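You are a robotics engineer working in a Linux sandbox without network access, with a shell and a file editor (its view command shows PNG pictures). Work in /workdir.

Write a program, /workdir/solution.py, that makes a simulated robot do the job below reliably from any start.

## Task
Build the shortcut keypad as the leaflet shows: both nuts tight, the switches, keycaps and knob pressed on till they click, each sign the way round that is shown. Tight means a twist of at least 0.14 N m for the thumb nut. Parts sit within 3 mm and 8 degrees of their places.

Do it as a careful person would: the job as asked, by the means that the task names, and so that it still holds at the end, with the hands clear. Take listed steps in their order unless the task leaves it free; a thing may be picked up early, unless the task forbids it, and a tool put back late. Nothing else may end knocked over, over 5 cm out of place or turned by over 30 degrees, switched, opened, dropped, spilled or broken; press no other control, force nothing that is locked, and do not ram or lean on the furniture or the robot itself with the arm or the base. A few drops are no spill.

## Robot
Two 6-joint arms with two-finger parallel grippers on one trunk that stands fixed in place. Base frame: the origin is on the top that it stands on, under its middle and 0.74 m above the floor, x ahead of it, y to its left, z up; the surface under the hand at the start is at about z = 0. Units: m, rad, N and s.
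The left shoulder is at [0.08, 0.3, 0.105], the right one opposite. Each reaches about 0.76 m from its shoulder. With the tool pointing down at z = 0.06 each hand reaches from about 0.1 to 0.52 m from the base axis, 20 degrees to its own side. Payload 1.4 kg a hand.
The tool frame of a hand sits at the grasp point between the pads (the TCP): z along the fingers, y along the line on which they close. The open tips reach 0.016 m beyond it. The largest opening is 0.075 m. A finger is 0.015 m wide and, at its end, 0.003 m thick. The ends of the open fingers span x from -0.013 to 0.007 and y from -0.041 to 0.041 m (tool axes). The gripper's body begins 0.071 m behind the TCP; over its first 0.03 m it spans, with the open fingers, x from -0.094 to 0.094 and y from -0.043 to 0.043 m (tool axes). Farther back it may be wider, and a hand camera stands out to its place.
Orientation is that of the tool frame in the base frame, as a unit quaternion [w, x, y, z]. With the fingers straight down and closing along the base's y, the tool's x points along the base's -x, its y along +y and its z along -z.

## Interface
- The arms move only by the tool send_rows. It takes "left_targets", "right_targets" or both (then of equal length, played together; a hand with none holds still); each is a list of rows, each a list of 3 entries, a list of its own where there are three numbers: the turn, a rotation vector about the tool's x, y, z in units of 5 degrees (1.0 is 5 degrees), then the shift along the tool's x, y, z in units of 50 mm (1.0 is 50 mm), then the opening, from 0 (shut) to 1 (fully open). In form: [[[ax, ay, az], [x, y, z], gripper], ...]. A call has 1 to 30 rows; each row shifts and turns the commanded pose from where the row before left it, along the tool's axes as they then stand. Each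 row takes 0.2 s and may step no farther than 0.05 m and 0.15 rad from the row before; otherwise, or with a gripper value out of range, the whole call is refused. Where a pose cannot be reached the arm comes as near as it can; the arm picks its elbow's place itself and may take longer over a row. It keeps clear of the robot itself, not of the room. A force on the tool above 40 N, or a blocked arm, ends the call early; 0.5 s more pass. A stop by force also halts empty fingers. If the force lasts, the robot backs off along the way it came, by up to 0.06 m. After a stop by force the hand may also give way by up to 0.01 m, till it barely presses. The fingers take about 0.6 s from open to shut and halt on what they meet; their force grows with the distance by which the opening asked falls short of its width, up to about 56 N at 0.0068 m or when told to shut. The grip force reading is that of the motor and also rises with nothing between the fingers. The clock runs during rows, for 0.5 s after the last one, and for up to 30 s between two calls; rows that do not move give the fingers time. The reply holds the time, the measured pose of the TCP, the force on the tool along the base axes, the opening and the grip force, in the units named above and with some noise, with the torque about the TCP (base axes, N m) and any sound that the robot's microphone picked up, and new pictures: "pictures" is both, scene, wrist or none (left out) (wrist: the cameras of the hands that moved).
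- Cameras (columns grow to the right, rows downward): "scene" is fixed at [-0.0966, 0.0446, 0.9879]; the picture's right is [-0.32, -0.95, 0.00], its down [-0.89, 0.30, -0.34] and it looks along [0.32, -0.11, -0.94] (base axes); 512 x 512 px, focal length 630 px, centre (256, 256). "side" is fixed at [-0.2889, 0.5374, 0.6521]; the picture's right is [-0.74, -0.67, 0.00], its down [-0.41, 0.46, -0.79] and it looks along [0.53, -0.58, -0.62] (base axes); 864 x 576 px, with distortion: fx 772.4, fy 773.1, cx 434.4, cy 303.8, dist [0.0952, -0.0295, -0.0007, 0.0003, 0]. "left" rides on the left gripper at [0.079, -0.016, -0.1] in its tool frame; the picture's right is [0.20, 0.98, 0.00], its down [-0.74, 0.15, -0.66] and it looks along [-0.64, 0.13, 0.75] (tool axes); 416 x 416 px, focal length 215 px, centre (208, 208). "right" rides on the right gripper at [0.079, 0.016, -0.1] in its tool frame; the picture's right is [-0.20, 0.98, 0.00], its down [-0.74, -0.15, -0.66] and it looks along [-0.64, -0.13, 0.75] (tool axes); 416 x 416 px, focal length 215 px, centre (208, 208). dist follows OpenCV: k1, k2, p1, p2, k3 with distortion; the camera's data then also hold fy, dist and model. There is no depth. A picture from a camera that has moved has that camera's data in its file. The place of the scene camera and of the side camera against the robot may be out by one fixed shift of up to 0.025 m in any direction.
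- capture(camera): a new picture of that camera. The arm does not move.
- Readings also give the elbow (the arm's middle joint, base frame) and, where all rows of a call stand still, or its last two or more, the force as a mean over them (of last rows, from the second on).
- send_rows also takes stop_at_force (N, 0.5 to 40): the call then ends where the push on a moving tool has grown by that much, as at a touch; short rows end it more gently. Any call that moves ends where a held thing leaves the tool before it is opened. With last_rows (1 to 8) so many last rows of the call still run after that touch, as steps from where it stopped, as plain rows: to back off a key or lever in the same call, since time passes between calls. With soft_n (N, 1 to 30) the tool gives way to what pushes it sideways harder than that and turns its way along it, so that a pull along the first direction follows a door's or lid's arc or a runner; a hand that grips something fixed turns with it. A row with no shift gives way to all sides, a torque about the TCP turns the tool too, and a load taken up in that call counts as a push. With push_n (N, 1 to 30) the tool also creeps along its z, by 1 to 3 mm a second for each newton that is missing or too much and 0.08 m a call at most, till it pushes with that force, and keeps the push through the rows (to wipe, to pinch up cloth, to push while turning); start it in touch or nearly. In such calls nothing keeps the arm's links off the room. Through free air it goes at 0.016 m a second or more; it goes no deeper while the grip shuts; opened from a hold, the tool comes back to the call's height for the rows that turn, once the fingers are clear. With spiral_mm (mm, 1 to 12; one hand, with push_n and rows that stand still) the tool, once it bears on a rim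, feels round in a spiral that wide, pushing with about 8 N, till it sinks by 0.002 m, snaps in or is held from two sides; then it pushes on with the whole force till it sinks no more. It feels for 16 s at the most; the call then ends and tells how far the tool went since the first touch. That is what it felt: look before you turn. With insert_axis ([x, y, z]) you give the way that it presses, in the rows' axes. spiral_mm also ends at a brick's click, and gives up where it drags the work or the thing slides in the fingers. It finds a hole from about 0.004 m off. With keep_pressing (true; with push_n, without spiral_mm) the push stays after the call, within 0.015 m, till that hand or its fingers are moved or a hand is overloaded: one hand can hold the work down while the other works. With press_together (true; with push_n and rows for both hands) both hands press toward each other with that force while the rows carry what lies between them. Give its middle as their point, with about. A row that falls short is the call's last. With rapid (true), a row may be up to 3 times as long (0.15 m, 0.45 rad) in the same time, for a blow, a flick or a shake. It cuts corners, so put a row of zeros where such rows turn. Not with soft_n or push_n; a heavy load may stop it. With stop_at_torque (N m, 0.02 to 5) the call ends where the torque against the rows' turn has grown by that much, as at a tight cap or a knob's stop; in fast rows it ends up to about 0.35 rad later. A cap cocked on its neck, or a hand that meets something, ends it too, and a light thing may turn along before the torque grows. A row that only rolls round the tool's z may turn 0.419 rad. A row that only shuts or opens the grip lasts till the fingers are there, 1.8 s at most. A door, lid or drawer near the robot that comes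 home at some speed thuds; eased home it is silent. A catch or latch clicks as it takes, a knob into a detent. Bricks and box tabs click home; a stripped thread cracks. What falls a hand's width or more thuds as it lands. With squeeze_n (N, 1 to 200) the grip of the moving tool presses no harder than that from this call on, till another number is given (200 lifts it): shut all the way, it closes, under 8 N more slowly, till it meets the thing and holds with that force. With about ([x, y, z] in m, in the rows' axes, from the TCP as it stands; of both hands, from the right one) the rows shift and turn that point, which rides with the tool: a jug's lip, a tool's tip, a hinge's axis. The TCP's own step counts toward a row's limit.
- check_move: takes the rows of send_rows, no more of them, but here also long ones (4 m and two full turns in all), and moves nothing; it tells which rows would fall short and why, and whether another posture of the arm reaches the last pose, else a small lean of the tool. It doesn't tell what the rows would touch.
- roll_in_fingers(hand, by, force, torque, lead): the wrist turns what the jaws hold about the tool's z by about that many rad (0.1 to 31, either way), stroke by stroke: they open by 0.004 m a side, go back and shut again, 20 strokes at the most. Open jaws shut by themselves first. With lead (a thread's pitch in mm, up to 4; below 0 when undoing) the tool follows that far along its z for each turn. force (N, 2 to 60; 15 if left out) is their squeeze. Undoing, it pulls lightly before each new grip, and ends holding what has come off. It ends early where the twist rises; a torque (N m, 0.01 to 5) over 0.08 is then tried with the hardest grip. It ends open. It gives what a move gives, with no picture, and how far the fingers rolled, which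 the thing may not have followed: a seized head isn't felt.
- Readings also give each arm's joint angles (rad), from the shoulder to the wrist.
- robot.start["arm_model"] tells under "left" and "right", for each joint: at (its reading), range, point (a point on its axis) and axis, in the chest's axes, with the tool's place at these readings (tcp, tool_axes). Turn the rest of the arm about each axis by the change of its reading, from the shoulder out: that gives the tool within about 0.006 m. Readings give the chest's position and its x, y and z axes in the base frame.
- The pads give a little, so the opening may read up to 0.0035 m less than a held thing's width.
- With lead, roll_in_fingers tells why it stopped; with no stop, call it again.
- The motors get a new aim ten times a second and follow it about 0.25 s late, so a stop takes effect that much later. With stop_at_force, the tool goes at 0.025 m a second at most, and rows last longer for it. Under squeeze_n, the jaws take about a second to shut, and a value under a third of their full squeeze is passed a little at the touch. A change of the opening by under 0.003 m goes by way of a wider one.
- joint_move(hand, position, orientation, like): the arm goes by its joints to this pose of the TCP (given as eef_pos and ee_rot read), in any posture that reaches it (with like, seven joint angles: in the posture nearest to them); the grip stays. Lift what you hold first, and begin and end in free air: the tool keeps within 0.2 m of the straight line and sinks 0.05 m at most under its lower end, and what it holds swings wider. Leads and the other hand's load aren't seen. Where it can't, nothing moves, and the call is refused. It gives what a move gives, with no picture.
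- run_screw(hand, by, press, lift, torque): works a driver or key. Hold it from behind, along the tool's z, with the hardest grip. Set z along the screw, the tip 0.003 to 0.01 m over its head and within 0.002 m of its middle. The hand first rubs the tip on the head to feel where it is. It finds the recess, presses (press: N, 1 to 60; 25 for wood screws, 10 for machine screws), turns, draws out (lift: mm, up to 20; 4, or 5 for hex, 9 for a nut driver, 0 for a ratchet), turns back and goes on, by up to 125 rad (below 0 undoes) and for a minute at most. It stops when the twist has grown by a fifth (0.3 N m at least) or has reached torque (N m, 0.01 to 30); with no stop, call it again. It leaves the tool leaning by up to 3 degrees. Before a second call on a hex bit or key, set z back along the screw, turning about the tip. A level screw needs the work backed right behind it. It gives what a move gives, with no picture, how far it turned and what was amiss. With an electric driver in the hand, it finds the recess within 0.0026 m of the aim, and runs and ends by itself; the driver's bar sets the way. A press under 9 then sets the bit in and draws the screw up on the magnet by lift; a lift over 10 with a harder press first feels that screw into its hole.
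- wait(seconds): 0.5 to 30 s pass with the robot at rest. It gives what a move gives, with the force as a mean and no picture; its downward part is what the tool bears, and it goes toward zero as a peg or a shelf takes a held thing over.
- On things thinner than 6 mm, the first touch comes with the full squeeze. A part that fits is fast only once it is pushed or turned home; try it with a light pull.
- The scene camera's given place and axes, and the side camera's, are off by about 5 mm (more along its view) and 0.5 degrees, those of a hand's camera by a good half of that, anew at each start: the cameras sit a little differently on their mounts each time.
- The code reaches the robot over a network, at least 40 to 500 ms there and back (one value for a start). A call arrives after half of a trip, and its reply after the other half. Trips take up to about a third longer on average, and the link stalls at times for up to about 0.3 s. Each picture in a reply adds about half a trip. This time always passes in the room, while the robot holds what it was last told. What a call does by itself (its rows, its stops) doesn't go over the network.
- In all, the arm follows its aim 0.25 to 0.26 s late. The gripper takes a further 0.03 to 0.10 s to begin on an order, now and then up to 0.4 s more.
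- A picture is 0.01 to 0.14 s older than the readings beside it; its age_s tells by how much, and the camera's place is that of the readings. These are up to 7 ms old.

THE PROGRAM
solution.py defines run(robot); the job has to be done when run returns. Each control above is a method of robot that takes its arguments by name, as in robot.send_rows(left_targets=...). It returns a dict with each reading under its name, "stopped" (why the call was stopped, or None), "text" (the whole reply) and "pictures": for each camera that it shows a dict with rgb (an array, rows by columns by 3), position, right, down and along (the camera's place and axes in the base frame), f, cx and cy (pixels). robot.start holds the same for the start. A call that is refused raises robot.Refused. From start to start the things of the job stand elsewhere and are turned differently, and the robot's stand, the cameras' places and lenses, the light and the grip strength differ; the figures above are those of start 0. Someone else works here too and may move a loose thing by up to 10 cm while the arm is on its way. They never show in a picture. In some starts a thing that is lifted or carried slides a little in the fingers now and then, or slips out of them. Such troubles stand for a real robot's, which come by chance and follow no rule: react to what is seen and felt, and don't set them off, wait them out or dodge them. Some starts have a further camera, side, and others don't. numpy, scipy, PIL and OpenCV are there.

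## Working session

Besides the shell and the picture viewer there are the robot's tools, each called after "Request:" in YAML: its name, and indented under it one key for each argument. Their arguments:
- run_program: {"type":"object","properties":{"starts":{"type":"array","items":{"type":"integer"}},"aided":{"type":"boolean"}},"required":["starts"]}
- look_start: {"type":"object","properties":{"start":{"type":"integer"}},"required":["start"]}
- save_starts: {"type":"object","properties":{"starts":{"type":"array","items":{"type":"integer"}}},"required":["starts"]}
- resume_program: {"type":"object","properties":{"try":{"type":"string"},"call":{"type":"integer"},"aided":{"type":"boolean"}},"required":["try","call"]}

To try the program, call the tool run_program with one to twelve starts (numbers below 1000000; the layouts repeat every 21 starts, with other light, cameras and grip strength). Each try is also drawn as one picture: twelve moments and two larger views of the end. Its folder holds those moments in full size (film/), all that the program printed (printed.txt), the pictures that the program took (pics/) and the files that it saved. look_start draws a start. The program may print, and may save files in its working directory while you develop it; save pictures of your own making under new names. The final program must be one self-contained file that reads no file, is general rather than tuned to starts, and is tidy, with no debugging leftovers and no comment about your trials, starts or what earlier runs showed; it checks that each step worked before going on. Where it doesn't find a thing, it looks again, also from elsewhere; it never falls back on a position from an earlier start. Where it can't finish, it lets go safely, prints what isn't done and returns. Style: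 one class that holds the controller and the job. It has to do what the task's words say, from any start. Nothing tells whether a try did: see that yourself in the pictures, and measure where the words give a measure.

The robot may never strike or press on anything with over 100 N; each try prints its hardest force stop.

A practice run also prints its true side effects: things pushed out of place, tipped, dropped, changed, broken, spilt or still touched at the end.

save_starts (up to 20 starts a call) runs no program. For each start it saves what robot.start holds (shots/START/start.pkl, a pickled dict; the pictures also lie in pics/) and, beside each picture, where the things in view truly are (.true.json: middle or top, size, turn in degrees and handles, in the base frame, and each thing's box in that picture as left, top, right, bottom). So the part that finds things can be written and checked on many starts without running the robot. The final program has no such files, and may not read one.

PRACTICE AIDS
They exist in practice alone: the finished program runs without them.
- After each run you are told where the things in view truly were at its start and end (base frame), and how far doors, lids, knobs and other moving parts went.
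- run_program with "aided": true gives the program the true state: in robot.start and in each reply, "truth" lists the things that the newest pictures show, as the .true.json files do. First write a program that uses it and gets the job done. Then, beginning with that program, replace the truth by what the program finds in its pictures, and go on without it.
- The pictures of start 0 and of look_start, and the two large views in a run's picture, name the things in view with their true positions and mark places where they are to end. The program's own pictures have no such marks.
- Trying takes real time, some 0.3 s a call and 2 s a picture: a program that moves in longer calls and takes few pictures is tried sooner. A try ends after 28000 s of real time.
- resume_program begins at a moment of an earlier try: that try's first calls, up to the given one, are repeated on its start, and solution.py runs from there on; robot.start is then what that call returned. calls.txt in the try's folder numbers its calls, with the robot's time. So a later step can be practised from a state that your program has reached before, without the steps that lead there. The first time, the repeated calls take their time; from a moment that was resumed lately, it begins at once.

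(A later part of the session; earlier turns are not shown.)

```bash
cd /workdir && sed -n 520,960p final.py
```

```text
            count = 20 * (norm(self.steps(arm, np.linspace(start, goal, 21)), axis=2) / [0.04, 0.135]).max()
            path += [*np.linspace(start, goal, int(count / pace) + 2)[1:], goal]
        return path[:-1]

    def glide(self, arm, joints, pace=1.0, **options):
        return self.send(arm, self.route(arm, [joints], pace), rapid=pace > 1, **options)

    def move(self, arm, pose, **options):
        return self.glide(arm, self.above(arm, pose)[0], **options)

    def above(self, arm, pose, rise=0.0):
        """The joints for poses raised by so much; where wrist or elbow would end its range, the tool tips outward."""
        pose = level(0, 0, rise) @ pose
        across = unit(np.cross(pose[..., :3, 3] - arm.points[0], [0, 0, 1]))
        joints, reached = self.solve(arm, pose)
        for _ in range(6):
            excess = np.maximum(joints[..., 3:4] - arm.limits[3, 1] + 0.05,
                                0.4 * (STRAIGHT_ELBOW + 0.05 - joints[..., 2:3])).clip(0, 0.3)
            if excess.max() < 0.015:
                break
            pose = frame(turn(across * excess) @ pose[..., :3, :3], pose[..., :3, 3])
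            joints, reached = self.solve(arm, pose)
        return self.within(arm, joints), reached

    def grip(self, arm, gap, **options):
        arm.opening = float(np.clip(gap / FULL_GAP, 0, 1))
        return self.send(arm, [arm.aim], free=False, **options)

    def landing(self, arm, offset, height, joints=None):
        """The joints that bring a frame on the tool to a height by the shoulder alone."""
        joints = (arm.link if joints is None else joints).copy()
        for _ in range(3):
            joints[1] += (height - (self.tool(arm, joints) @ offset)[2, 3]) / self.jacobian(arm, joints, offset)[2, 1]
        return joints

    def hover(self, arm, offset, goal, rise, **options):
        """Goes to where the shoulder alone has to sink by so much to bring a frame on the tool to the goal."""
        joints = self.above(arm, goal @ inv(offset))[0]
        return self.glide(arm, self.landing(arm, offset, goal[2, 3] + rise, joints), **options)

    def trim(self, arm, goal, tolerance, band, offset=np.eye(4), rise=0.0, lever=0.0):
        """Nudges single joints past their friction till a frame on the tool is at a goal, or would sink onto it
        from a rise.  The height has to be right within a band, and a turn about z counts by how far it moves
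        the end of the lever."""
        for _ in range(10):
            joints = self.landing(arm, offset, goal[2, 3]) if rise else arm.link
            pose, jacobian = self.tool(arm, joints) @ offset, self.jacobian(arm, joints, offset)
            error = np.r_[(goal - pose)[:3, 3], 0, 0, wrap(heading(goal) - heading(pose))]
            askew = abs(error[5]) * lever > 2 * tolerance
            step, used = np.zeros(6), [0, 1, 2] + [5] * bool(askew)
            if askew or norm(error[:2]) > tolerance or abs(error[2]) > band:
                step[used] = np.linalg.solve(jacobian[np.ix_(used, used)], error[used])
                step[:3] *= abs(step[:3]) * norm(jacobian[:3, :3].T / [tolerance, tolerance, band], axis=1) > 0.7
            if rise:
                step[1] = 0
                lift = self.landing(arm, offset, goal[2, 3] + rise, arm.link + step)[1] - arm.link[1]
                step[1] = lift * (abs(lift * jacobian[2, 1]) > band)
            way, lag = np.sign(step), arm.aim - arm.motor
            if not step.any() or (way * lag > 2.2 * STICK).any():
                break
            slack = way * (arm.link - arm.motor) + BACKLASH
            nudge = np.maximum(way * lag + np.maximum(0.6 * abs(step), 0.3 * SLIDE), SLIDE + slack + abs(step))
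            self.send(arm, [arm.motor + np.where(step, way * nudge, lag * [1, 0.3, 0.3, 0.3, 0.3, 0.3])], free=False)

    def sink(self, arm, offset, height, force=0.0):
        """Takes a frame on the tool to a height, and so far beyond that it would push with a force.  Only the
        shoulder moves, so that friction keeps the other joints as they are."""
        height -= force * (self.jacobian(arm, arm.link, offset)[2, 1] ** 2 / STIFFNESS[1] + 0.45 * MM)
        start = arm.motor + (arm.aim - arm.motor) * [0.6, 1, 0, 0.3, 0.3, 0.3]
        end, shoulder = start.copy(), self.landing(arm, offset, height)[1]
        end[1] = shoulder + SLIDE[1] * np.sign(shoulder - arm.link[1])
        count = int(abs(height - (self.tool(arm) @ offset)[2, 3]) / (3.5 * MM)) + 2
        self.send(arm, np.linspace(start, end, count), free=False)

    def descend(self, arm, offset, height, past):
        """Sinks till a frame on the tool bears on what it should meet at a height, or is so far past it, or
        something clicks; gives how far past it has got."""
        heard = len(self.sounds)
        for force in np.arange(4, 20, 2.5):
            self.sink(arm, offset, height, force)
            push = self.push(arm)
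            sunk = height - (self.tool(arm) @ offset)[2, 3] - GIVE * push
            if push > TOUCH or sunk > past or 'snap' in self.sounds[heard:]:
                break
        return sunk

    def press(self, arm, pose, force, pace=0.12, aside=(0, 0), **options):
        """Aims at a pose and so far beyond it that the tool pushes down, and maybe aside, with a force."""
        joints = self.above(arm, pose)[0]
        torques = [*aside, -force] @ self.jacobian(arm, joints)[:3]
        return self.glide(arm, joints + torques * (1 / STIFFNESS + arm.errors[1]), pace, free=False, **options)

    # ------------------------------------------------------------------ pictures

    def make_view(self, arm):
        view = Record(arm=arm, image=np.asarray(self.reply['pictures'][arm.name]['rgb'], np.float32),
                      joints=arm.link.copy(), gap=arm.gap)
        self.place_view(view)
        return view

    def place_view(self, view):
        """Works out where a picture was taken from, and which of its pixels the gripper leaves free."""
        arm = view.arm
        view.tool = self.tool(arm, view.joints)
        view.camera = view.tool @ twist(arm.errors[3]) @ arm.mount
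        view.free = np.zeros(view.image.shape[:2], np.uint8)
        view.free[3:int(0.69 * len(view.free)), 3:-3] = 1
        for side, pair in itertools.product((-1, 1), zip(FINGER_SECTIONS, FINGER_SECTIONS[1:])):
            corners = [[x, side * (view.gap / 2 + y), z] for z, low, high, thick in pair
                       for x in (low - MM, high + MM) for y in (-0.6 * MM, thick + MM)]
            self.cover(view, carry(view.tool, np.array(corners) + [0, 0, MM]))

    @staticmethod
    def project(view, points):
        seen = carry(inv(view.camera), points) @ view.arm.lens.T
        return seen[..., :2] / np.maximum(seen[..., 2:], 1e-3)

    def cover(self, view, points):
        hull = cv2.convexHull(self.project(view, points).clip(-2000, 2000).astype(np.float32))
        cv2.fillConvexPoly(view.free, hull.round().astype(np.int32), 0)

    @staticmethod
    def flatten(view, plane, size, pixel):
        """The picture as if seen from straight above a plane (rows along y), and each pixel's worth."""
        width, height = size
        to_plane = np.array([[pixel, 0, -pixel * (width - 1) / 2], [0, pixel, -pixel * (height - 1) / 2],
                             [0, 0, 0], [0, 0, 1]])
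        to_camera = (inv(view.camera) @ plane @ to_plane)[:3]
        warp = view.arm.lens @ to_camera
        image = cv2.warpPerspective(view.image, warp, size, flags=cv2.WARP_INVERSE_MAP | cv2.INTER_CUBIC)
        free = cv2.warpPerspective(view.free, warp, size, flags=cv2.WARP_INVERSE_MAP | cv2.INTER_NEAREST)
        columns, rows = np.arange(width, dtype=np.float32), np.arange(height, dtype=np.float32)[:, None]
        x, y, z = (a * columns + b * rows + c for a, b, c in to_camera.astype(np.float32))
        distance = np.sqrt(x * x + y * y + z * z)
        above = (inv(plane) @ view.camera)[2, 3]
        return image, free * (z > 0) * (distance < 0.45) * np.float32(above * 0.25 ** 2) / distance ** 3

    def find_edges(self, view, points, tangents, reach):
        """For points of a model: how far off the best edge lies, along which normal, and how clear it is."""
        pixels = self.project(view, points)
        along = unit(self.project(view, points + 1e-4 * tangents) - pixels)
        normals = np.c_[along[:, 1], -along[:, 0]]
        offsets = np.arange(-reach - 1, reach + 1.01, 0.25)
        grid = pixels[:, None] + normals[:, None] * offsets[:, None]
        profile = sum(cv2.remap(view.image, (grid + shift * along[:, None]).astype(np.float32), None,
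                                cv2.INTER_CUBIC) for shift in (-0.8, 0, 0.8)) / 3
        slope, offsets = norm(profile[:, 4:] - profile[:, :-4], axis=2), offsets[3:-3]
        before, middle, after = slope[:, :-2], slope[:, 1:-1], slope[:, 2:]
        merit = (middle >= before) * (middle > after) * np.sqrt(middle) * np.exp(-0.5 * (offsets / reach) ** 2)
        best = np.arange(len(points)), merit.argmax(1)
        fraction = (before - after)[best] / np.minimum((before - 2 * middle + after)[best], -1e-6) / 2
        weight = (merit[best] > 0) * middle[best] / (middle[best] + 10)
        return offsets[best[1]] + 0.25 * fraction.clip(-1, 1), normals, weight

    def visible(self, view, shape, poses):
        """The pixels of a shape's edge points at these poses, and which of them the camera can see."""
        pixels = self.project(view, carry(poses, shape[:, :3])).clip(0, len(view.free) - 1)
        column, row = np.moveaxis(pixels.round().astype(int), -1, 0)
        sight = (inv(poses) @ view.camera)[..., None, :3, 3] - shape[:, :3]
        outline = (sight * shape[:, 6:9]).sum(-1) * (sight * shape[:, 9:]).sum(-1) < 0
        return pixels, outline & (view.free[row, column] > 0)

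    def score(self, views, shape, poses, blur=1.0):
        """How well a shape's edges lie on the pictures' edges at each of the poses, from 0 to 1."""
        total, count = 0.0, 0.05 * len(shape)
        for view in views:
            smooth = cv2.GaussianBlur(view.image, (0, 0), blur) * blur
            pixels, seen = self.visible(view, shape, poses)
            along = unit(self.project(view, carry(poses, shape[:, :3] + 1e-4 * shape[:, 3:6])) - pixels)
            down, right = (cv2.remap(slope, pixels.astype(np.float32), None, cv2.INTER_LINEAR)
                           for slope in np.gradient(smooth, axis=(0, 1)))
            across = norm(right * along[..., 1:] - down * along[..., :1], axis=-1)
            aslant = norm(right * along[..., :1] + down * along[..., 1:], axis=-1)
            total = total + (seen * np.sqrt(across / (across + 2 * aslant + 4))).sum(-1)
            count = count + seen.sum(-1)
        return (total / count) ** 2

    def search(self, views, shape, poses, spread, blur=1.0):
        """Fits a shape from the best of many rough poses; gives the pose and its score."""
        scores = np.concatenate([self.score(views, shape, part, blur)
                                 for part in np.array_split(poses, len(poses) // 2000 + 1)])
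        fits = np.array([self.track(views, shape, poses[i], spread, (3, 2, 1.5, 1.5)) for i in np.argsort(-scores)[:3]])
        scores = self.score(views, shape, fits, 0.7)
        return fits[scores.argmax()], scores.max()

    def track(self, views, shape, pose, spread, reaches):
        """Fits a shape's edges to the pictures.  The spread (mm and degrees, in the shape's frame) says how
        far the pose may be off."""
        spread = np.asarray(spread) * np.repeat([MM, DEG], 3)
        change = np.zeros(6)
        for reach in reaches:
            slopes, offsets, weights, now = [], [], [], pose @ twist(change * spread)
            for view in views:
                seen = self.visible(view, shape, now)[1]
                if seen.sum() < 4:
                    continue
                offset, normals, weight = self.find_edges(
                    view, carry(now, shape[seen, :3]), shape[seen, 3:6] @ now[:3, :3].T, reach)
                nudged = pose @ twist((change + 1e-3 * np.eye(7, 6, -1)) * spread)
                moved = (self.project(view, carry(nudged, shape[seen, :3])) * normals).sum(-1)
                slopes.append((moved[1:] - moved[0]).T / 1e-3)
                offsets.append(offset)
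                weights.append(weight)
            if not slopes:
                return pose
            slope, offset, weight = np.vstack(slopes), np.concatenate(offsets), np.concatenate(weights)
            step, scale = np.zeros(6), 0.25 * reach
            for _ in range(4):
                trust = weight / (scale ** 2 + (offset - slope @ step) ** 2)
                step = np.linalg.solve(slope.T @ (slope * trust[:, None]) + np.eye(6),
                                       slope.T @ (trust * offset) - change)
            change = change + step
        return pose @ twist(change * spread)

    # ------------------------------------------------------------------ calibration

    def calibrate_mount(self, arm):
        """Finds the camera's place on the hand from the open fingers, which all its pictures have in common."""
        views = [view for view in self.views if view.arm is arm]
        still = Record(arm=arm, image=np.median([view.image for view in views], 0), camera=arm.mount,
                       free=np.ones_like(views[0].free))
        edges = [edge_points((corners + [0, FULL_GAP / 2, 0]) * [1, side * arm.side, 1], [10, 8, 2, 3, 14])
                 for side, corners in zip((-1, 1), FINGERS)]
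        points, tangents = (np.vstack(part) for part in zip(*edges))
        seen = inv(arm.mount)
        shape = np.c_[carry(seen, points), tangents @ seen[:3, :3].T, np.tile(FLAT, (len(points), 1))]
        shifts = level(*grid(span(4.5, 0.75), span(4.5, 0.75), span(12, 1.5)) * MM)
        pose = self.search([still], shape, arm.mount @ shifts, [1, 1, 3, 0.2, 0.2, 0.2], 1.5)[0]
        arm.mount = arm.mount @ inv(pose) @ arm.mount
        for view in views:
            self.place_view(view)

    def match_features(self):
        """Pairs of rays from two pictures that point at the same bit of the table or of what lies on it."""
        sift = cv2.SIFT_create(600, contrastThreshold=0.008)
        found, matches = [], []
        for view in self.views:
            middle = view.camera[:2, 3] + 0.1 * view.camera[:2, 2]
            image, worth = self.flatten(view, level(*middle), (560, 560), MM)
            grey = cv2.cvtColor(image, cv2.COLOR_RGB2GRAY).clip(0, 255).astype(np.uint8)
            mask = cv2.erode((worth > 0.2).astype(np.uint8), np.ones((15, 15)), borderValue=0)
            keys = list({key.pt: key for key in sift.detect(grey, mask) if key.size < 16}.values())
            for key in keys:
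                key.angle = 0
            keys, looks = sift.compute(grey, keys)
            if len(keys) > 2:
                places = middle + (np.array([key.pt for key in keys]) - 279.75) * MM
                rays = carry(inv(view.camera), np.c_[places, np.zeros(len(keys))])
                found.append((view, places, rays, np.sqrt(looks / looks.sum(1, keepdims=True))))
        for (a, (_, places, rays, looks)), (b, other) in itertools.combinations(enumerate(found), 2):
            unlike = np.sqrt(np.maximum(2 - 2 * looks @ other[3].T, 0))
            unlike[abs(places[:, None] - other[1]).max(2) > 0.06] = 0.75
            partner, (best, second) = unlike.argmin(1), np.partition(unlike, 1, axis=1).T[:2]
            mutual = unlike.argmin(0)[partner] == np.arange(len(partner))
            for i in np.flatnonzero(mutual & (best < 0.8 * second) & (best < 0.5)):
                matches.append(((a, b), (rays[i], other[2][partner[i]])))
        return [entry[0] for entry in found], *(np.array(part) for part in zip(*matches))

    def calibrate_arms(self):
        """Fits both arms' errors so that matched rays meet, the lowest on the table, and that the fingertips are
        on the table where they have felt it; gives the share of the rays that meet."""
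        views, pairs, rays = self.match_features()
        spread = np.array([ERROR_SPREAD] * 2)
        basis = np.diag(spread.ravel())[spread.ravel() > 0].reshape(-1, *spread.shape)
        state = np.zeros(len(basis))
        for scale in np.array([20, 16, 12, 8, 5, 3, 2, 1.5, 1, 1, 0.7, 0.7, 0.5, 0.5]) * MM:
            nudged = state + 1e-4 * np.eye(len(state) + 1, len(state), -1)
            errors = USUAL_ERRORS + np.tensordot(nudged, basis, 1)
            cameras, tips = np.zeros((len(errors), len(views), 4, 4)), np.zeros((len(errors), 0))
            for arm, own in zip(self.arms, np.moveaxis(errors[:, None], 2, 0)):
                index = [i for i, view in enumerate(views) if view.arm is arm]
                joints = np.array([views[i].joints for i in index])
                cameras[:, index] = self.tool(arm, joints, own) @ twist(own[..., 3, :]) @ arm.mount
                tips = np.hstack([tips, (self.tool(arm, arm.touches, own) @ TIPS)[..., 2, 3]])
            directions = np.einsum('...ij,...j', cameras[:, :, :3, :3][:, pairs], rays)
            slants, eyes = directions[..., :2] / directions[..., 2:], cameras[:, :, :3, 3][:, pairs]
            hits = eyes[..., :2] - slants * eyes[..., 2:]
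            apart, parallax = hits[:, :, 0] - hits[:, :, 1], unit(slants[:, :, 0] - slants[:, :, 1])
            sunk = (apart * parallax).sum(-1)
            aside = apart[..., 0] * parallax[..., 1] - apart[..., 1] * parallax[..., 0]
            height = -sunk[0] / (norm(slants[0, :, 0] - slants[0, :, 1], axis=1) + 1e-9)
            meet = (abs(height - 0.01) < 0.025 + 5 * scale) / (1 + (aside[0] / scale) ** 2) ** 2
            cells = np.unique((hits[0, :, 0] // 0.02).clip(-99, 99) @ [1000, 1], return_inverse=True)[1]
            meet = meet / (1 + np.bincount(cells, meet)[cells] / 15)
            low = meet / (1 + (sunk[0] / (scale * np.where(sunk[0] > 0, 4, 1))) ** 2) ** 2
            weight = np.r_[low, meet, np.full(tips.shape[1], 5)] / max(scale / 2, 0.5 * MM) ** 2
            misses = np.hstack([sunk, aside, tips + 5 * GIVE])
            slope = (misses[1:] - misses[0]).T / 1e-4
            state = state - np.linalg.solve(slope.T @ (slope * weight[:, None]) + np.eye(len(state)),
                                            slope.T @ (weight * misses[0]) + state)
        for arm, own in zip(self.arms, USUAL_ERRORS + np.tensordot(state, basis, 1)):
            arm.errors = own
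        return np.mean(abs(aside[0]) < MM)

    def calibrate(self):
        """Works out the arms' errors from the survey; gives whether its pictures then agree."""
        agreeing = self.calibrate_arms()
        for view in self.views:
            self.place_view(view)
        return agreeing > 0.25

    def survey(self):
        """Takes pictures of the table with both hands, and calibrates the arms on them."""
        for aside in (0, 0.1, -0.1):
            self.views = []
            for arm in self.arms:
                self.views.append(self.send(arm, [arm.aim], look=True))
                self.glide(arm, PARK)
            for arm in self.arms:
                for joints in np.array(SURVEY) - [aside, 0, 0, 0, 0, aside]:
                    self.views.append(self.glide(arm, joints, look=True))
                self.glide(arm, PARK)
                if not 8 < np.median([view.image for view in self.views if view.arm is arm]) < 250:
                    raise Stuck('the %s camera shows nothing' % arm.name)
                self.calibrate_mount(arm)
            self.calibrate()
            if self.calibrate():
                return
        raise Stuck('the pictures of the table do not agree with each other')

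    def feel_table(self):
        """Touches the open table near each arm and far from it, as the pictures show little of its height."""
        probe = Record(kind=KNOB)
        for arm, (x, y) in itertools.product(self.arms, SOUNDINGS):
            spot = self.easiest(arm, probe, self.free_spots(probe, (x, y * arm.side))[:12], TIPS)
            if spot is not None:
                arm.opening = 0.0
                self.travel(arm, self.above(arm, spot @ inv(TIPS), 16 * MM)[0])
                if -7 * MM < self.descend(arm, TIPS, 0, 15 * MM) < 15 * MM and self.push(arm) > TOUCH:
                    arm.touches = np.vstack([arm.touches, arm.link])
                self.withdraw(arm)
        self.calibrate()

    # ------------------------------------------------------------------ finding the parts

    def chart(self, views, middle, half, pixel, floor=0.0):
        """A map of what lies on a floor round a point, with the direction of its edges as a doubled angle."""
        size = tuple(int(2 * extent / pixel) for extent in np.broadcast_to(half, 2))
        total, edges, weight = 0.0, 0.0, 1e-12
        for view in views:
            image, worth = self.flatten(view, level(*middle, floor + 9 * MM), size, pixel)
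            worth = cv2.erode(worth.astype(np.float32), np.ones((3, 3))) ** 4
            down, right = np.gradient(image, axis=(0, 1))
            field = ((down - 1j * right) ** 2).sum(2) / ((down ** 2 + right ** 2).sum(2) + 50)
            total, edges, weight = total + image * worth[..., None], edges + field * worth, weight + worth
        places = np.stack(np.meshgrid(*(pixel * (np.arange(n) - (n - 1) / 2) for n in size)), -1) + middle
        image, edges = (total / weight[..., None]).clip(0, 255).astype(np.uint8), edges / weight
        offsets = np.add.outer(1j * span(15 * MM, pixel), span(15 * MM, pixel))
        ring = np.exp(-0.5 * ((abs(offsets) - 9.5 * MM) / (2.5 * MM)) ** 2 + 2j * np.angle(offsets))
        arcs = [ring * np.exp(6 * np.cos(np.angle(offsets) - angle * DEG)) for angle in range(0, 360, 45)]
        closed = np.sort([-correlate(edges, arc / abs(arc).sum()) for arc in arcs], 0)
        return Record(image=image, plain=cv2.medianBlur(image, 7), edges=edges, seen=weight > 1e-5, places=places,
                      pixel=pixel, floor=floor, spots=cv2.GaussianBlur(closed[:3].mean(0), (0, 0), 1))

    @staticmethod
    def peaks(response, chart, count):
        """The rows and columns of a map's highest peaks."""
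        highest = maximum_filter(response, int(20 * MM / chart.pixel))
        rows, columns = np.nonzero((response == highest) & (response > 0) & chart.seen)
        best = np.argsort(-response[rows, columns])[:count]
        return rows[best], columns[best]

    def spot_small(self, thing, chart):
        """Rough poses where the map has the part's colour inside a small outline, and how closed that is."""
        free = ~self.taken(chart.places, thing, chart.floor)
        best = self.peaks(chart.spots * likeness(chart.plain, thing.colours) * free - 0.04, chart, 5)
        return zip(level(*chart.places[best].T, chart.floor), np.minimum(chart.spots[best] / 0.3, 1) ** 0.5)

    def spot_long(self, thing, chart):
        """Rough poses where the map has the part's colour and edges that run like its outline."""
        kind, alike = thing.kind, likeness(chart.image, thing.colours) * chart.seen
        x, y = np.meshgrid(*[span(0.135, chart.pixel)] * 2)
        yaws, responses = np.arange(0, 360 if kind is BASE else 180, 3) * DEG, []
        for yaw in yaws:
            own = np.stack([x, y], -1) @ turn([0, 0, yaw])[:2, :2]
            past = abs(own - kind.middle[:2]) - kind.half[:2]
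            outline = np.exp(-0.5 * (past.max(2) / (3 * MM)) ** 2 + 2j * yaw) * np.where(past.argmax(2), 1, -2)
            outside = (abs(own - kind.patch.middle[:2]) - kind.patch.half[:2]).max(2)
            body = (outside < 0) - 0.5 * ((outside > 0) & (outside < kind.patch.half[1] / 2))
            responses.append(correlate(chart.edges, outline / abs(outline).sum()).clip(0)
                             * correlate(alike, body / body.sum()).clip(0))
        best = self.peaks(np.max(responses, 0), chart, 3)
        height = chart.floor + 5 * MM * (kind is not BASE)
        return level(*chart.places[best].T, height, yaws[np.argmax(responses, 0)[best]])

    @staticmethod
    def under(places, thing):
        own = (places - thing.pose[:2, 3]) @ thing.pose[:2, :2]
        return (abs(own - thing.kind.middle[:2]) < thing.kind.half[:2] + 4 * MM).all(-1)

    def taken(self, places, sought, floor=0.0):
        """Which places belong to other parts or to the leaflet, or lie off the keypad's face at a height."""
        taken = (places - self.rear[:2, 3]) @ self.rear[:2, 0] > 0
        if floor:
            taken = ~self.under(places, self.base) | (self.under(places, self.plate) != (floor > PLATE.seat))
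        for thing in self.things:
            if thing is not sought and thing.pose is not None and not (floor and thing.kind.long):
                taken = taken | self.under(places, thing)
        return taken

    def best_views(self, views, point, count):
        worths = np.array([self.flatten(view, level(*point), (5, 5), 4 * MM)[1].min() for view in views])
        return [views[i] for i in np.argsort(-worths)[:count] if worths[i] > 0.3 * worths.max()]

    @staticmethod
    def around(pose, reach, yaws):
        """Level poses up to so many mm beside a pose, and turned from it by these degrees."""
        x, y, yaw = grid(span(reach, 1.5), span(reach, 1.5), yaws)
        return levelled(pose) @ level(x * MM, y * MM, 0, yaw * DEG)

    def examine_small(self, thing, views, rough, closed=1.0):
        """Fits a small part near a rough pose, in all its forms if it may have tumbled.  The fit tells how sure
        it is, from 0 to 1."""
        views, fits = self.best_views(views, rough[:3, 3], 3), [Record(sure=0.0)]
        for form in thing.forms:
            if views and (thing.vague or form.kind is thing.kind):
                known = not (thing.vague or form.kind.upright)
                poses = self.around(rough, 6, span(10, 5) if known else form.kind.yaws)
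                found = [self.search([view], form.shape, poses, [2, 2, 0.5, 0.1, 0.1, 8]) for view in views]
                sures = [closed * score * (known or self.coloured(thing, form.kind, [view], pose))
                         for view, (pose, score) in zip(views, found)]
                fits.append(Record(sure=np.mean(sorted(sures)[-2:]), pose=found[np.argmax(sures)][0]))
        return max(fits, key=lambda fit: fit.sure)

    def tell_form(self, thing, views):
        """Tells from close pictures of several sides how a part lies: by how well and how many edges match, and
        by a switch's black lower half.  Gives whether the part is there."""
        fits = []
        for form in thing.forms:
            for half in np.array_split(form.kind.yaws, 1 + (form.kind.turns == 1)):
                rough = self.search(views, form.shape, self.around(thing.pose, 10.5, half), [2, 2, *[0.1] * 3, 8])[0]
                merit = 0.0
                for view in views:
                    pose, score = self.search([view], form.shape, rough[None], [1, 1, *[0.1] * 3, 1])
                    merit += score * self.visible(view, form.shape, pose)[1].sum() ** 0.72
                fits.append(Record(**vars(form), pose=pose, sure=merit * self.coloured(thing, form.kind, views, rough)))
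        thing.vague = not self.adopt(thing, [fit for fit in fits if fit.sure > 7])
        if thing.kind in SWITCH.tumbled:
            black, top = (np.ptp([self.flatten(view, end, (5, 12), MM)[0] for view in views], axis=-1).sum()
                          for end in thing.pose @ level([-5.5 * MM, 7.5 * MM], 0, SWITCH.width))
            thing.pose = thing.pose @ level(yaw=np.pi * (black > top))
```

```bash
cd /workdir && sed -n 960,1380p final.py
```

```text
            thing.pose = thing.pose @ level(yaw=np.pi * (black > top))
        return not thing.vague

    def examine_long(self, thing, views, rough):
        """The same for a long part, which may lie raised or aslant."""
        views = [view for view in views if self.visible(view, thing.shape, rough)[1].sum() > 40]
        views = sorted(views, key=lambda view: norm(view.camera[:3, 3] - rough[:3, 3]))[:4]
        if not views:
            return Record(sure=0.0)
        flat = thing.kind is BASE
        x, y, z, yaw = grid(span(8, 2), span(8 if flat else 4, 2), [0] if flat else [-5, 0, 5], span(2, 2))
        spread = [3, 3, 1, 0.3, 0.3, 2] if flat else [3, 3, 4, 10, 3, 2]
        pose, score = self.search(views, thing.shape, rough @ level(x * MM, y * MM, z * MM, yaw * DEG), spread, 1.3)
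        for pitch in (-24, 24) if not flat else ():
            other = self.search(views, thing.shape, pose @ level((pitch + span(2, 1)) * MM), spread)
            if other[1] > 1.05 * score:
                pose, score = other
                break
        return Record(sure=score * self.coloured(thing, thing.kind, views, pose), pose=pose)

    def coloured(self, thing, kind, views, pose):
        """How well the pictures show a part's colour where the part would be."""
        length, width = (kind.patch.half[:2] * 1.6 / MM).astype(int)
        plane = pose @ level(*kind.patch.middle[:2], min(kind.top, 9 * MM))
        patches = [self.flatten(view, plane, (length, width), MM) for view in views]
        colours = np.vstack([image[worth > 0] for image, worth in patches])
        return np.percentile(likeness(colours, thing.colours), 70) if len(colours) > 20 else 0.0

    def find(self, thing, views, chart):
        """All that may be the part on a map.  What a hand has gone to in vain before counts for less."""
        if thing.kind.long:
            fits = [self.examine_long(thing, views, rough @ level(yaw=yaw))
                    for rough in self.spot_long(thing, chart) for yaw in (0, np.pi)[:1 + (thing.kind is BOARD)]]
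        else:
            fits = [self.examine_small(thing, views, *spot) for spot in self.spot_small(thing, chart)]
        for fit, tool in itertools.product(fits, thing.tried):
            if fit.sure and norm((fit.pose - tool)[:2, 3]) < 15 * MM:
                fit.sure *= 0.88
        return [fit for fit in fits if fit.sure > (0.33 if thing.kind.long else 0.2)]

    def find_on_keypad(self, thing, views, pixel):
        """All that may be a dropped part on the keypad, where edges and colours easily mislead."""
        charts = [self.chart(views, self.base.pose[:2, 3], 0.16, pixel, floor * MM) for floor in (12, 25)]
        fits = [fit for chart in charts for fit in self.find(thing, views, chart)]
        for fit in fits:
            fit.sure *= 0.8
        return [fit for fit in fits if fit.sure > 0.24 and all(
            norm((fit.pose - other.pose)[:2, 3]) > 13 * MM for other in self.things[3:] if other.slot is not None)]

    @staticmethod
    def adopt(thing, fits):
        """Takes the surest of the fits for a part; gives whether there is one."""
        if fits:
            vars(thing).update(vars(max(fits, key=lambda fit: fit.sure)))
        return bool(fits)

    def assign(self, things, options):
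        """Gives each part one of its fits, so that no two share a place and all together are surest."""
        places = np.array([fit.pose[:2, 3] for fits in options for fit in fits]).reshape(-1, 2)
        places = [place for i, place in enumerate(places) if (norm(places[:i] - place, axis=1) > 14 * MM).all()]
        table = [[[fit for fit in fits if norm(fit.pose[:2, 3] - place) < 14 * MM] for place in places]
                 for fits in options]
        merits = [[max([fit.sure - 0.2 for fit in fits], default=0) for fits in row] for row in table]
        for row, column in zip(*linear_sum_assignment(merits, maximize=True)):
            self.adopt(things[row], table[row][column])

    def find_parts(self):
        """Finds what it can in the survey, and what else stands on the table."""
        wide = self.chart(self.views, *self.table, 3 * MM)
        self.find_robot()
        for thing in (self.plate, self.board, self.base):
            if not self.adopt(thing, self.find(thing, self.views, wide)) and not self.locate(thing):
                raise Stuck('the %s is nowhere to be seen' % thing.name)
            if thing is self.plate:
                self.find_neighbours(wide)
        near = self.chart(self.views, *self.table, 1.5 * MM)
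        self.assign(self.things[3:], [self.find(thing, self.views, near) for thing in self.things[3:]])
        grey = cv2.cvtColor(wide.image, cv2.COLOR_RGB2GRAY)
        known = maximum_filter(self.taken(wide.places, None), 3)
        self.clutter = cKDTree(wide.places[(grey < 0.72 * cv2.medianBlur(grey, 15)) & wide.seen & ~known])

    def find_robot(self):
        """Notes where the robot's mast and feet stand: as poses, half sizes and radii of rounded boxes."""
        views = [view for view in self.views if self.visible(view, MAST, np.eye(4))[1].sum() > 25]
        rough = level(*grid(span(21, 3), span(21, 3)) * MM)
        mast = self.search(views, MAST, rough, [3, 3, 1, 0.1, 0.1, 0.1], 1.3)[0]
        for height, radius in (0.05, 0.051), (0.1, 0.036), (0.4, 0.025):
            self.fixtures.append((mast, [0, 0, height], radius))
        for arm in self.arms:
            foot = twist(arm.errors[2]) @ level(*arm.points[0, :2])
            self.fixtures += [(foot, [0.033, 0.1, 0.003], 0), (foot, [0, 0, 0.14], 0.04)]

    def find_neighbours(self, chart):
        """Notes the leaflet, which leans behind the plate, and the next kit, where this one's table ends."""
        white, (x, y) = chart.image.min(2).astype(np.float32), self.plate.pose[:2, 3]
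        feet = level(*grid(x + np.arange(30, 130, 2) * MM, y, 0, span(14, 1) * DEG))
        lines = [carry(feet, grid(side * MM, span(0.18, 0.005), 0).T)[..., :2] for side in (5, -5)]
        beyond, before = (cv2.remap(white, np.float32((line - chart.places[0, 0]) / chart.pixel), None,
                                    cv2.INTER_LINEAR) for line in lines)
        self.rear = feet[np.median(beyond - before, 1).argmax()]
        self.table = (0.26, y + 0.06), (0.32, 0.45)
        self.fixtures += [(self.rear @ twist([0, 0, 0, 0, 0.5, 0]) @ level(0.05, 0, 0.15), [0.05, 0.27, 0.17], 0),
                          (level(0.36, y - 0.75), [0.16, 0.36, 0.06], 0), (level(0.36, y - 0.9), [0.16, 0.36, 0.11], 0)]

    def locate(self, thing):
        """Looks for a part again: round where it was, then all over the table, then from other places.  One
        that has been dropped may also lie on the keypad."""
        rounds = [(self.views, self.table, aside) for aside in (0.12, -0.2)]
        if thing.pose is not None:
            middle = thing.pose[:2, 3]
            offs = [norm(view.camera[:2, 3] + 0.06 * view.camera[:2, 2] - middle) for view in self.views]
            rounds.insert(0, ([self.views[i] for i in np.argsort(offs)[:5]], (middle, 0.14 + thing.kind.half[0]), 0))
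        pixel = (3 if thing.kind.long else 1.5) * MM
        vars(thing).update(vars(thing.forms[0]) if thing.upset else {}, vague=thing.upset and not thing.kind.long)
        for earlier, area, aside in rounds:
            views = [self.travel(view.arm, view.joints - [aside, 0, 0, 0, 0, aside], look=True)
                     for view in self.views if view in earlier]
            fits = self.find(thing, views, self.chart(views, *area, pixel))
            if thing.upset and all(fit.sure < 0.3 for fit in fits):
                fits += self.find_on_keypad(thing, views, pixel)
            if self.adopt(thing, fits):
                return True
        thing.pose, doubted, thing.tried = None, thing.tried, []
        return bool(doubted) and self.locate(thing)

    def confirm(self, thing, view):
        """Finds a part in a close picture, near where it was; of its equal poses, keeps the nearest."""
        examine = self.examine_long if thing.kind.long else self.examine_small
        fit, before = examine(thing, [view], thing.pose), heading(thing.pose)
        if fit.sure < (0.26 if thing.kind.long else 0.18):
            return False
        self.adopt(thing, [fit])
        step = 2 * np.pi / (thing.kind.turns or 1000)
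        thing.pose = fit.pose @ level(yaw=step * round(wrap(before - heading(fit.pose)) / step))
        return True

    # ------------------------------------------------------------------ planning

    @staticmethod
    def hand_points(gap):
        """Points on the fingers, the four corners of each tip first, and on the gripper's body."""
        heights = np.array([15.2, 8, 0, -8, -17, -32, -48, -68]) * MM
        sections = np.transpose([np.interp(-heights, -FINGER_SECTIONS[:, 0], column) for column in FINGER_SECTIONS.T])
        fingers = [[x, side * (gap / 2 + y), z] for z, low, high, thick in sections
                   for x in (low, high) for y in (0, thick) for side in (-1, 1)]
        return np.vstack([fingers, grid(span(0.104, 0.026) - 0.01, span(0.04, 0.02), [-0.071, -0.1]).T])

    @staticmethod
    def outside(past):
        """The distance from a box of points that lie so far past each of its sides; negative inside."""
        return norm(past.clip(0), axis=-1) + past.max(-1).clip(None, 0)

    def crowding(self, points, ignored=None, margin=6 * MM):
        """By how many mm sets of points come too near to things, summed over the things."""
        boxes = [(thing.pose @ level(*thing.kind.middle), thing.kind.half, 0) for thing in self.things
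                 if thing is not ignored and thing.pose is not None]
        low = points[..., 2] < 0.02
        nearest = np.ones(low.shape)
        nearest[low] = np.hypot(self.clutter.query(points[low][:, :2], distance_upper_bound=margin)[0],
                                (points[low][:, 2] - 0.01).clip(0))
        total = 0.5 * (margin - nearest.min(-1)).clip(0)
        for pose, half, radius in boxes + self.fixtures:
            near = (abs(points - pose[:3, 3]) < abs(pose[:3, :3]) @ half + radius + margin).all(-1)
            past, distance = abs(carry(inv(pose), points[near])) - half, np.ones(near.shape)
            past = np.c_[self.outside(past[:, :2]) - radius, past[:, 2]]
            distance[near] = self.outside(past)
            total = total + (margin - distance.min(-1)).clip(0)
        return total / MM

    def allowed(self, arm, path):
        """Whether the robot would reach all these joint aims in a row."""
        return 'every row is in reach' in self.command(self.robot.check_move, arm, path)['text']

    @staticmethod
    def hub(joints):
        """Joints of an upright hand at an easy distance from its shoulder, turned like these."""
        return np.r_[np.clip(joints[0], -1.0, 1.0), PARK[1:5], joints[5]]

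    def make_way(self, arm):
        """Parks the other arm."""
        if self.busy not in (None, arm):
            self.travel(self.busy, PARK)

    def way(self, arm, start, end):
        """Joints to pass between two raised poses, at an easy distance from the shoulder if things are in the way."""
        points = self.hand_points(max(arm.gap, arm.opening * FULL_GAP))
        if arm.load:
            kind = arm.load.kind
            points = np.vstack([points, carry(arm.hold, grid(*map(span, kind.half, kind.half)).T + kind.middle)])
        first, last = self.hub(start), self.hub(end)
        ways = [[start, *middle, end] for middle in ([], [first], [last], [first, last])]
        sweeps = [np.vstack([np.linspace(a, b, 9) for a, b in zip(way, way[1:])]) for way in ways]
        costs = [self.crowding(carry(self.tool(arm, sweep), points), arm.load, 0.015).max() + len(way)
                 for way, sweep in zip(ways, sweeps)]
        return next((ways[i] for i in np.argsort(costs) if self.allowed(arm, sweeps[i])), ways[-1])

    def travel(self, arm, joints, **options):
        """Goes up, across and down again; where the robot stops short, it goes on from there."""
        self.make_way(arm)
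        self.busy = arm
        start, end = (self.above(arm, pose, max(CRUISE - pose[2, 3], 0))[0]
                      for pose in self.tool(arm, np.array([arm.link, joints])))
        for _ in range(3):
            way = self.way(arm, start, end)
            stops = [stop for stop, before in zip(way, [arm.link] + way)
                     if min(abs(stop - before).max(), abs(stop - joints).max()) > 0.02]
            view = self.send(arm, self.route(arm, stops + [joints]), **options)
            if abs(arm.link - joints).max() < 0.1:
                self.busy = None if joints is PARK else arm
                break
            start = arm.link + 0.15 * (self.hub(arm.link) - arm.link)
        return view

    def grasps(self, kind):
        """Ways to hold a part: the tool's poses in the part's frame, before and after the grip has set the part
        straight between the pads, how awkward each is, and which will do to mount it or to roll it upright."""
        if kind is PLATE:
            yaw, pitch, roll, along = grid([0, 180], span(30, 15), span(18, 6), [0, -20, 20])
        else:
            yaws = np.arange(0, 360, 180 if kind.turns == 1 and not kind.upright else 90 if kind.long else 15)
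            yaws = yaws[(yaws % 90 != 45) | (kind.turns == 0)]
            yaw, pitch, roll, along = grid(yaws, span(36, 12), span(12, 12), 0)
        square = np.round(yaw / 90) * 90 if kind.turns else yaw
        plain = (roll == 0) & (abs(pitch) <= 15 * kind.long) & (yaw == square)
        height = np.where(plain | kind.long, kind.tips, 1.5 * MM)
        shift = kind.handle - (along + 20 * (kind is PLATE)) * MM * np.cos(yaw * DEG)
        poses = []
        for spun, tipped in (yaw, roll), (square, roll * (kind is PLATE)):
            lean = frame(turn(np.outer(pitch, [0, DEG, 0])) @ turn(np.outer(tipped, [DEG, 0, 0])), [0, 0, 0])
            spin = level(yaw=spun * DEG) @ DOWN @ lean @ level(-PAD, 0, 4 * MM - TIP)
            tips = carry(spin, self.hand_points(kind.width)[:8])[..., 2].reshape(-1, 4, 2).min(1)
            poses.append(level(shift, 0, height - (tips.max(1) if kind is PLATE else tips.min(1))) @ spin)
        blind = (kind is BOARD) * (1 - np.cos(yaw * DEG))
        awkward = (abs(pitch) / 12) ** 1.3 + abs(roll) / 4 + abs(along) / 15 + abs(yaw - square) / 12 + blind
        rolling = (poses[1][:, 0, 2] < -0.5) & (yaw % 180 == 0)
        return *poses, awkward, np.flatnonzero(plain if kind.upright else rolling)

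    def effort(self, arm, thing, tools, opening):
        """What speaks against these poses of the tool; infinite where they are out of reach."""
        joints, reached = self.solve(arm, tools, 0.05)
        effort, joints, tools = np.full(reached.shape, np.inf), joints[reached], tools[reached]
        if reached.any():
            room = np.minimum(joints - arm.limits[:, 0], arm.limits[:, 1] - joints).min(-1)
            points = carry(tools, self.hand_points(thing.kind.width + opening))
            body = points[:, 64:, 2] - NUT.entry * self.under(points[:, 64:, :2], self.base)
            crowded = self.crowding(points, thing) + (6 - body.min(1) / MM).clip(0)
            cramped = (0.2 - norm(tools[:, :2, 3] - arm.points[0, :2], axis=-1)).clip(0) * 20
            stretched = 8 * (1.2 - joints[:, 2]).clip(0)
            effort[reached] = 0.6 * crowded + 4 * (0.2 - room).clip(0) + cramped + stretched + 0.2 * abs(joints[:, 0])
        return effort

    def targets(self, thing):
        """The equally good poses of a part on the keypad; for a tumbled one, poses on the table from which it
        topples the rest of a quarter turn."""
        kind = thing.kind
        if not kind.upright:
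            tipped = twist([0, 0, 0, 0, -ROLL, 0]) @ level(*-kind.middle)
            return self.free_spots(thing) @ level(z=-carry(tipped, thing.shape[:, :3])[:, 2].min()) @ tipped
        turns = kind.turns or 12
        return self.base.pose @ level(thing.x, 0, kind.seat, np.arange(turns) * 2 * np.pi / turns)

    def free_spots(self, thing, near=(0.28, 0)):
        """Poses on the open table where a part can be put down to take a new grip."""
        poses = level(*grid(np.arange(0.14, 0.4, 0.02), span(0.4, 0.02), 0, np.arange(0, 360, 45) * DEG))
        outline = grid(*(span(half + 0.012, 0.018) for half in thing.kind.half[:2]), 0.005).T
        costs = self.crowding(carry(poses, outline), thing, 0.025) + 40 * norm(poses[:, :2, 3] - near, axis=1)
        chosen = []
        for pose in poses[np.argsort(costs)]:
            if len(chosen) < 24 and all(norm(pose - other) > 0.07 for other in chosen):
                chosen.append(pose)
        return np.array(chosen)

    def easiest(self, arm, thing, spots, hold):
        """The spot to which an arm can best bring a frame on its tool, or None."""
        tools = spots @ inv(hold)
        efforts = self.effort(arm, thing, tools, 6 * MM)
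        usable = (i for i in np.argsort(efforts) if efforts[i] < 20 and self.in_reach(arm, tools[i], {}, 3 * MM))
        return next((spots[i] for i in usable), None)

    def plan(self, thing):
        """Chooses the arm, the grip and where to bring a part: to the keypad, or first to a free spot.  One
        that has come to lie on the keypad may lean, and so always goes to a free spot."""
        before, after, awkward, plain = self.grasps(thing.kind)
        for tool in thing.tried:
            awkward = awkward + 4 * (norm((thing.pose @ before - tool) * [1, 1, 1, 30], axis=(1, 2)) < 0.25)
        perched = thing.slot is None and not thing.kind.long and thing.pose[2, 3] > 9 * MM
        targets, direct, picks, places, verdicts = self.targets(thing), [], [], [], {}
        for arm in self.arms:
            if abs(arm.gap - thing.kind.width - OPENING - 2 * MM) > 5.5 * MM:
                self.grip(arm, thing.kind.width + OPENING)
            tools = targets[:, None] @ after[plain]
            placing = sum(self.effort(arm, thing, level(z=rise) @ tools, 6 * MM)
                          for rise in (0, thing.kind.entry - thing.kind.seat))
            if thing.kind in (SWITCH, CAP, KNOB):
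                placing += 25 * abs(tools[..., :3, 1] @ self.base.pose[:3, 0])
            picking = self.effort(arm, thing, thing.pose @ before, OPENING) + awkward
            swings = abs(wrap(heading(targets) - heading(thing.pose))) * (0.7 if thing.kind.long else 0.1)
            direct += [(picking[i] + costs.min(), arm, i, targets[costs.argmin()], thing.kind.upright)
                       for i, costs in zip(plain, placing.T + swings) if not perched]
            picks.append(picking)
            places.append(placing.min(0) + awkward[plain])

        def staged():
            spots = self.free_spots(thing)
            onward = np.min([self.effort(arm, thing, spots[:, None] @ after[plain], OPENING) + placing
                             for arm, placing in zip(self.arms, places)], (0, 2))
            if thing.kind is PLATE:
                spots = spots @ frame(inv(levelled(thing.pose))[:3, :3] @ thing.pose[:3, :3],
                                      [0, 0, PLATE.half[1] * abs(thing.pose[2, 1])])
            for arm, picking in zip(self.arms, picks):
                usable = np.flatnonzero(picking < np.inf)
                staging = self.effort(arm, thing, spots @ after[usable, None], 6 * MM) + onward
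                yield from ((picking[i] + 4 + costs.min(), arm, i, spots[costs.argmin()], False)
                            for i, costs in zip(usable, staging))

        for limit, more in (4 + np.min(picks) + np.min(places), list), (np.inf, staged):
            options = [(cost + 2 * (10 - margin), margin * MM, *option)
                       for cost, *option in [*direct, *more()] for margin in (10, 6, 2)]
            for cost, margin, arm, i, goal, final in sorted(options, key=lambda option: option[0]):
                if (cost < limit and self.in_reach(arm, thing.pose @ before[i], verdicts, margin)
                        and self.in_reach(arm, goal @ after[i], verdicts, 5 * MM)):
                    return Record(arm=arm, grasp=before[i], hold=inv(after[i]), goal=goal, final=final, margin=margin)
        raise Stuck('no hand can reach the %s' % thing.name)

    def in_reach(self, arm, tool, verdicts, margin):
        """Asks the robot whether it would come down to a pose, and a margin past it, without meeting itself."""
        key = arm.name, tool.tobytes(), margin
        if key not in verdicts:
            self.make_way(arm)
            hover = backed(tool, HOVER)
            around = np.array([[0, 0, -3], [2, 0, -1], [0, 2, -1], [-2, 0, -1], [0, -2, -1]]) * margin / 2
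            poses = [at_height(hover, max(CRUISE, hover[2, 3])), hover, backed(tool, HOVER / 2)]
            joints, reached = self.above(arm, np.array([*poses, *level(*around.T) @ tool]))
            hub = self.hub(joints[0])
            path = np.vstack([np.linspace(arm.aim, hub, 4)[1:], np.linspace(hub, joints[0], 5)[1:-1], joints])
            verdicts[key] = reached.all() and self.solve(arm, tool, 0.015)[1] and self.allowed(arm, path)
        return verdicts[key]

    # ------------------------------------------------------------------ watching the keypad and the hand

    def keypad_shape(self, eye, floor, pivot=np.eye(4)):
        """The edges of the keypad, as far as it is built, that lie above a height and can be seen from a point.
        They are given in a frame on the keypad."""
        shapes = []
        for thing in self.things:
            if thing.slot is not None:
                shape = thing.shape.reshape(-1, 4, 3) @ thing.slot[:3, :3].T
                shape[:, 0] += thing.slot[:3, 3]
                points, shown = carry(self.base.pose, shape[:, 0]), shape[:, 0, 2] > floor
                for other in self.things:
                    if other is not thing and other.pose is not None:
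                        box = inv(other.pose @ level(*other.kind.middle))
                        start, way = carry(box, points), (eye - points) @ box[:3, :3].T
                        near, far = np.sort([(side * other.kind.half - start) / way for side in (-1, 1)], 0)
                        shown &= near.max(1).clip(0) > far.min(1)
                shape[:, 0] -= pivot[:3, 3]
                shapes.append(shape[shown].reshape(-1, 12))
        return np.vstack(shapes)

    def place_keypad(self, pose):
        for thing in self.things:
            if thing.slot is not None:
                thing.pose = pose @ thing.slot

    def ground_keypad(self):
        """Forgets what has been measured of the keypad's height and lean."""
        self.place_keypad(at_height(levelled(self.base.pose), 0))

    def watch_keypad(self, view, reach=0, depth=0.2):
        """Fits the keypad's topmost layer to a picture, from up to so many mm aside and in depth; gives whether
        it is there."""
        floor = max(thing.kind.seat for thing in self.things[:3] if thing.slot is not None)
        pivot = level((inv(self.base.pose) @ view.tool)[0, 3], 0, PLATE.seat + PLATE.top)
        shape = self.keypad_shape(view.camera[:3, 3], floor + MM, pivot)
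        if len(shape) < 20:
            return False
        x, y, z, yaw = grid(span(reach, 1.5), span(reach, 1.5), span(depth, 3), span(reach / 4, 1.5))
        poses = levelled(self.base.pose @ pivot) @ level(x * MM, y * MM, z * MM * (depth > 1), yaw * DEG)
        pose, score = self.search([view], shape, poses, [2, 2, depth, 0.4, 0.3, 1], 1.2)
        if score > 0.22:
            self.place_keypad(pose @ inv(pivot))
        return score > 0.22

    def visit_keypad(self, arm, tool, depth=0.2):
        """Goes to a pose over the keypad, given in the keypad's frame, and measures the keypad from there."""
        for _ in range(3):
            view = self.travel(arm, self.above(arm, self.base.pose @ tool)[0], look=True)
            if arm.load:
                self.watch_load(view)
            if self.watch_keypad(view, 7.5, depth) or self.watch_keypad(view, 12, 4):
                return view
            whole = Record(**{**vars(self.base), 'shape': self.keypad_shape(self.base.pose[:3, 3] + [0, 0, 0.3], 0)})
            if not self.locate(whole):
                break
            self.place_keypad(whole.pose)
        raise Stuck('the keypad is nowhere to be seen')

    def measure_studs(self, arm, tool):
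        """Measures the keypad with an empty hand: from its middle, where both studs show, and from a pose where
        a long part will hide them."""
        arm.opening = 1.0
        middle = frame(tool[:3, :3], [*tool[:2, 0] * 0.02, tool[2, 3] + 0.01])
        self.ground_keypad()
        views = [self.visit_keypad(arm, middle, 3), self.visit_keypad(arm, tool)]
        floor = 14 * MM if self.board.slot is None else BOARD.seat + MM
        shape = self.keypad_shape(views[0].camera[:3, 3], floor)
        pose = self.track(views, shape, levelled(self.base.pose), [3, 3, 3, 0.6, 0.6, 1], (2, 2, 1.5, 1.5))
        self.place_keypad(self.track(views[1:], shape, pose, [1, 1, 0.2, 0.1, 0.1, 0.1], (1.5, 1.5)))

    def watch_load(self, view, trusted=False):
        """Fits the held part to a picture; it may have slid along the fingers or swung between the pads.  A small
        shift is taken for the picture's own error, unless that is trusted."""
        arm = view.arm
        thing, across = arm.load, level(yaw=heading(inv(arm.hold)))
        pose, long = view.tool @ arm.hold @ across, arm.load.kind.long
        shape = (thing.shape.reshape(-1, 4, 3) @ across[:3, :3]).reshape(-1, 12)
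        z, roll, pitch = grid(np.arange(-5 if long else -3, 6), span(6 * long, 2), span(8 * long, 2))
        pads = level(*(inv(pose) @ view.tool @ level(PAD, 0, TIP - 3 * MM))[:3, 3])
        poses = pose @ pads @ twist(np.c_[0 * z, 0 * z, z * MM, roll * DEG, pitch * DEG, 0 * z]) @ inv(pads)
        spread = [2, 1, 3, 3, 3, 2] if long else [0.5, 0.3, 1, 0.5, 0.7, 0.7]
        fitted = self.search([view], shape, poses, spread)[0]
```

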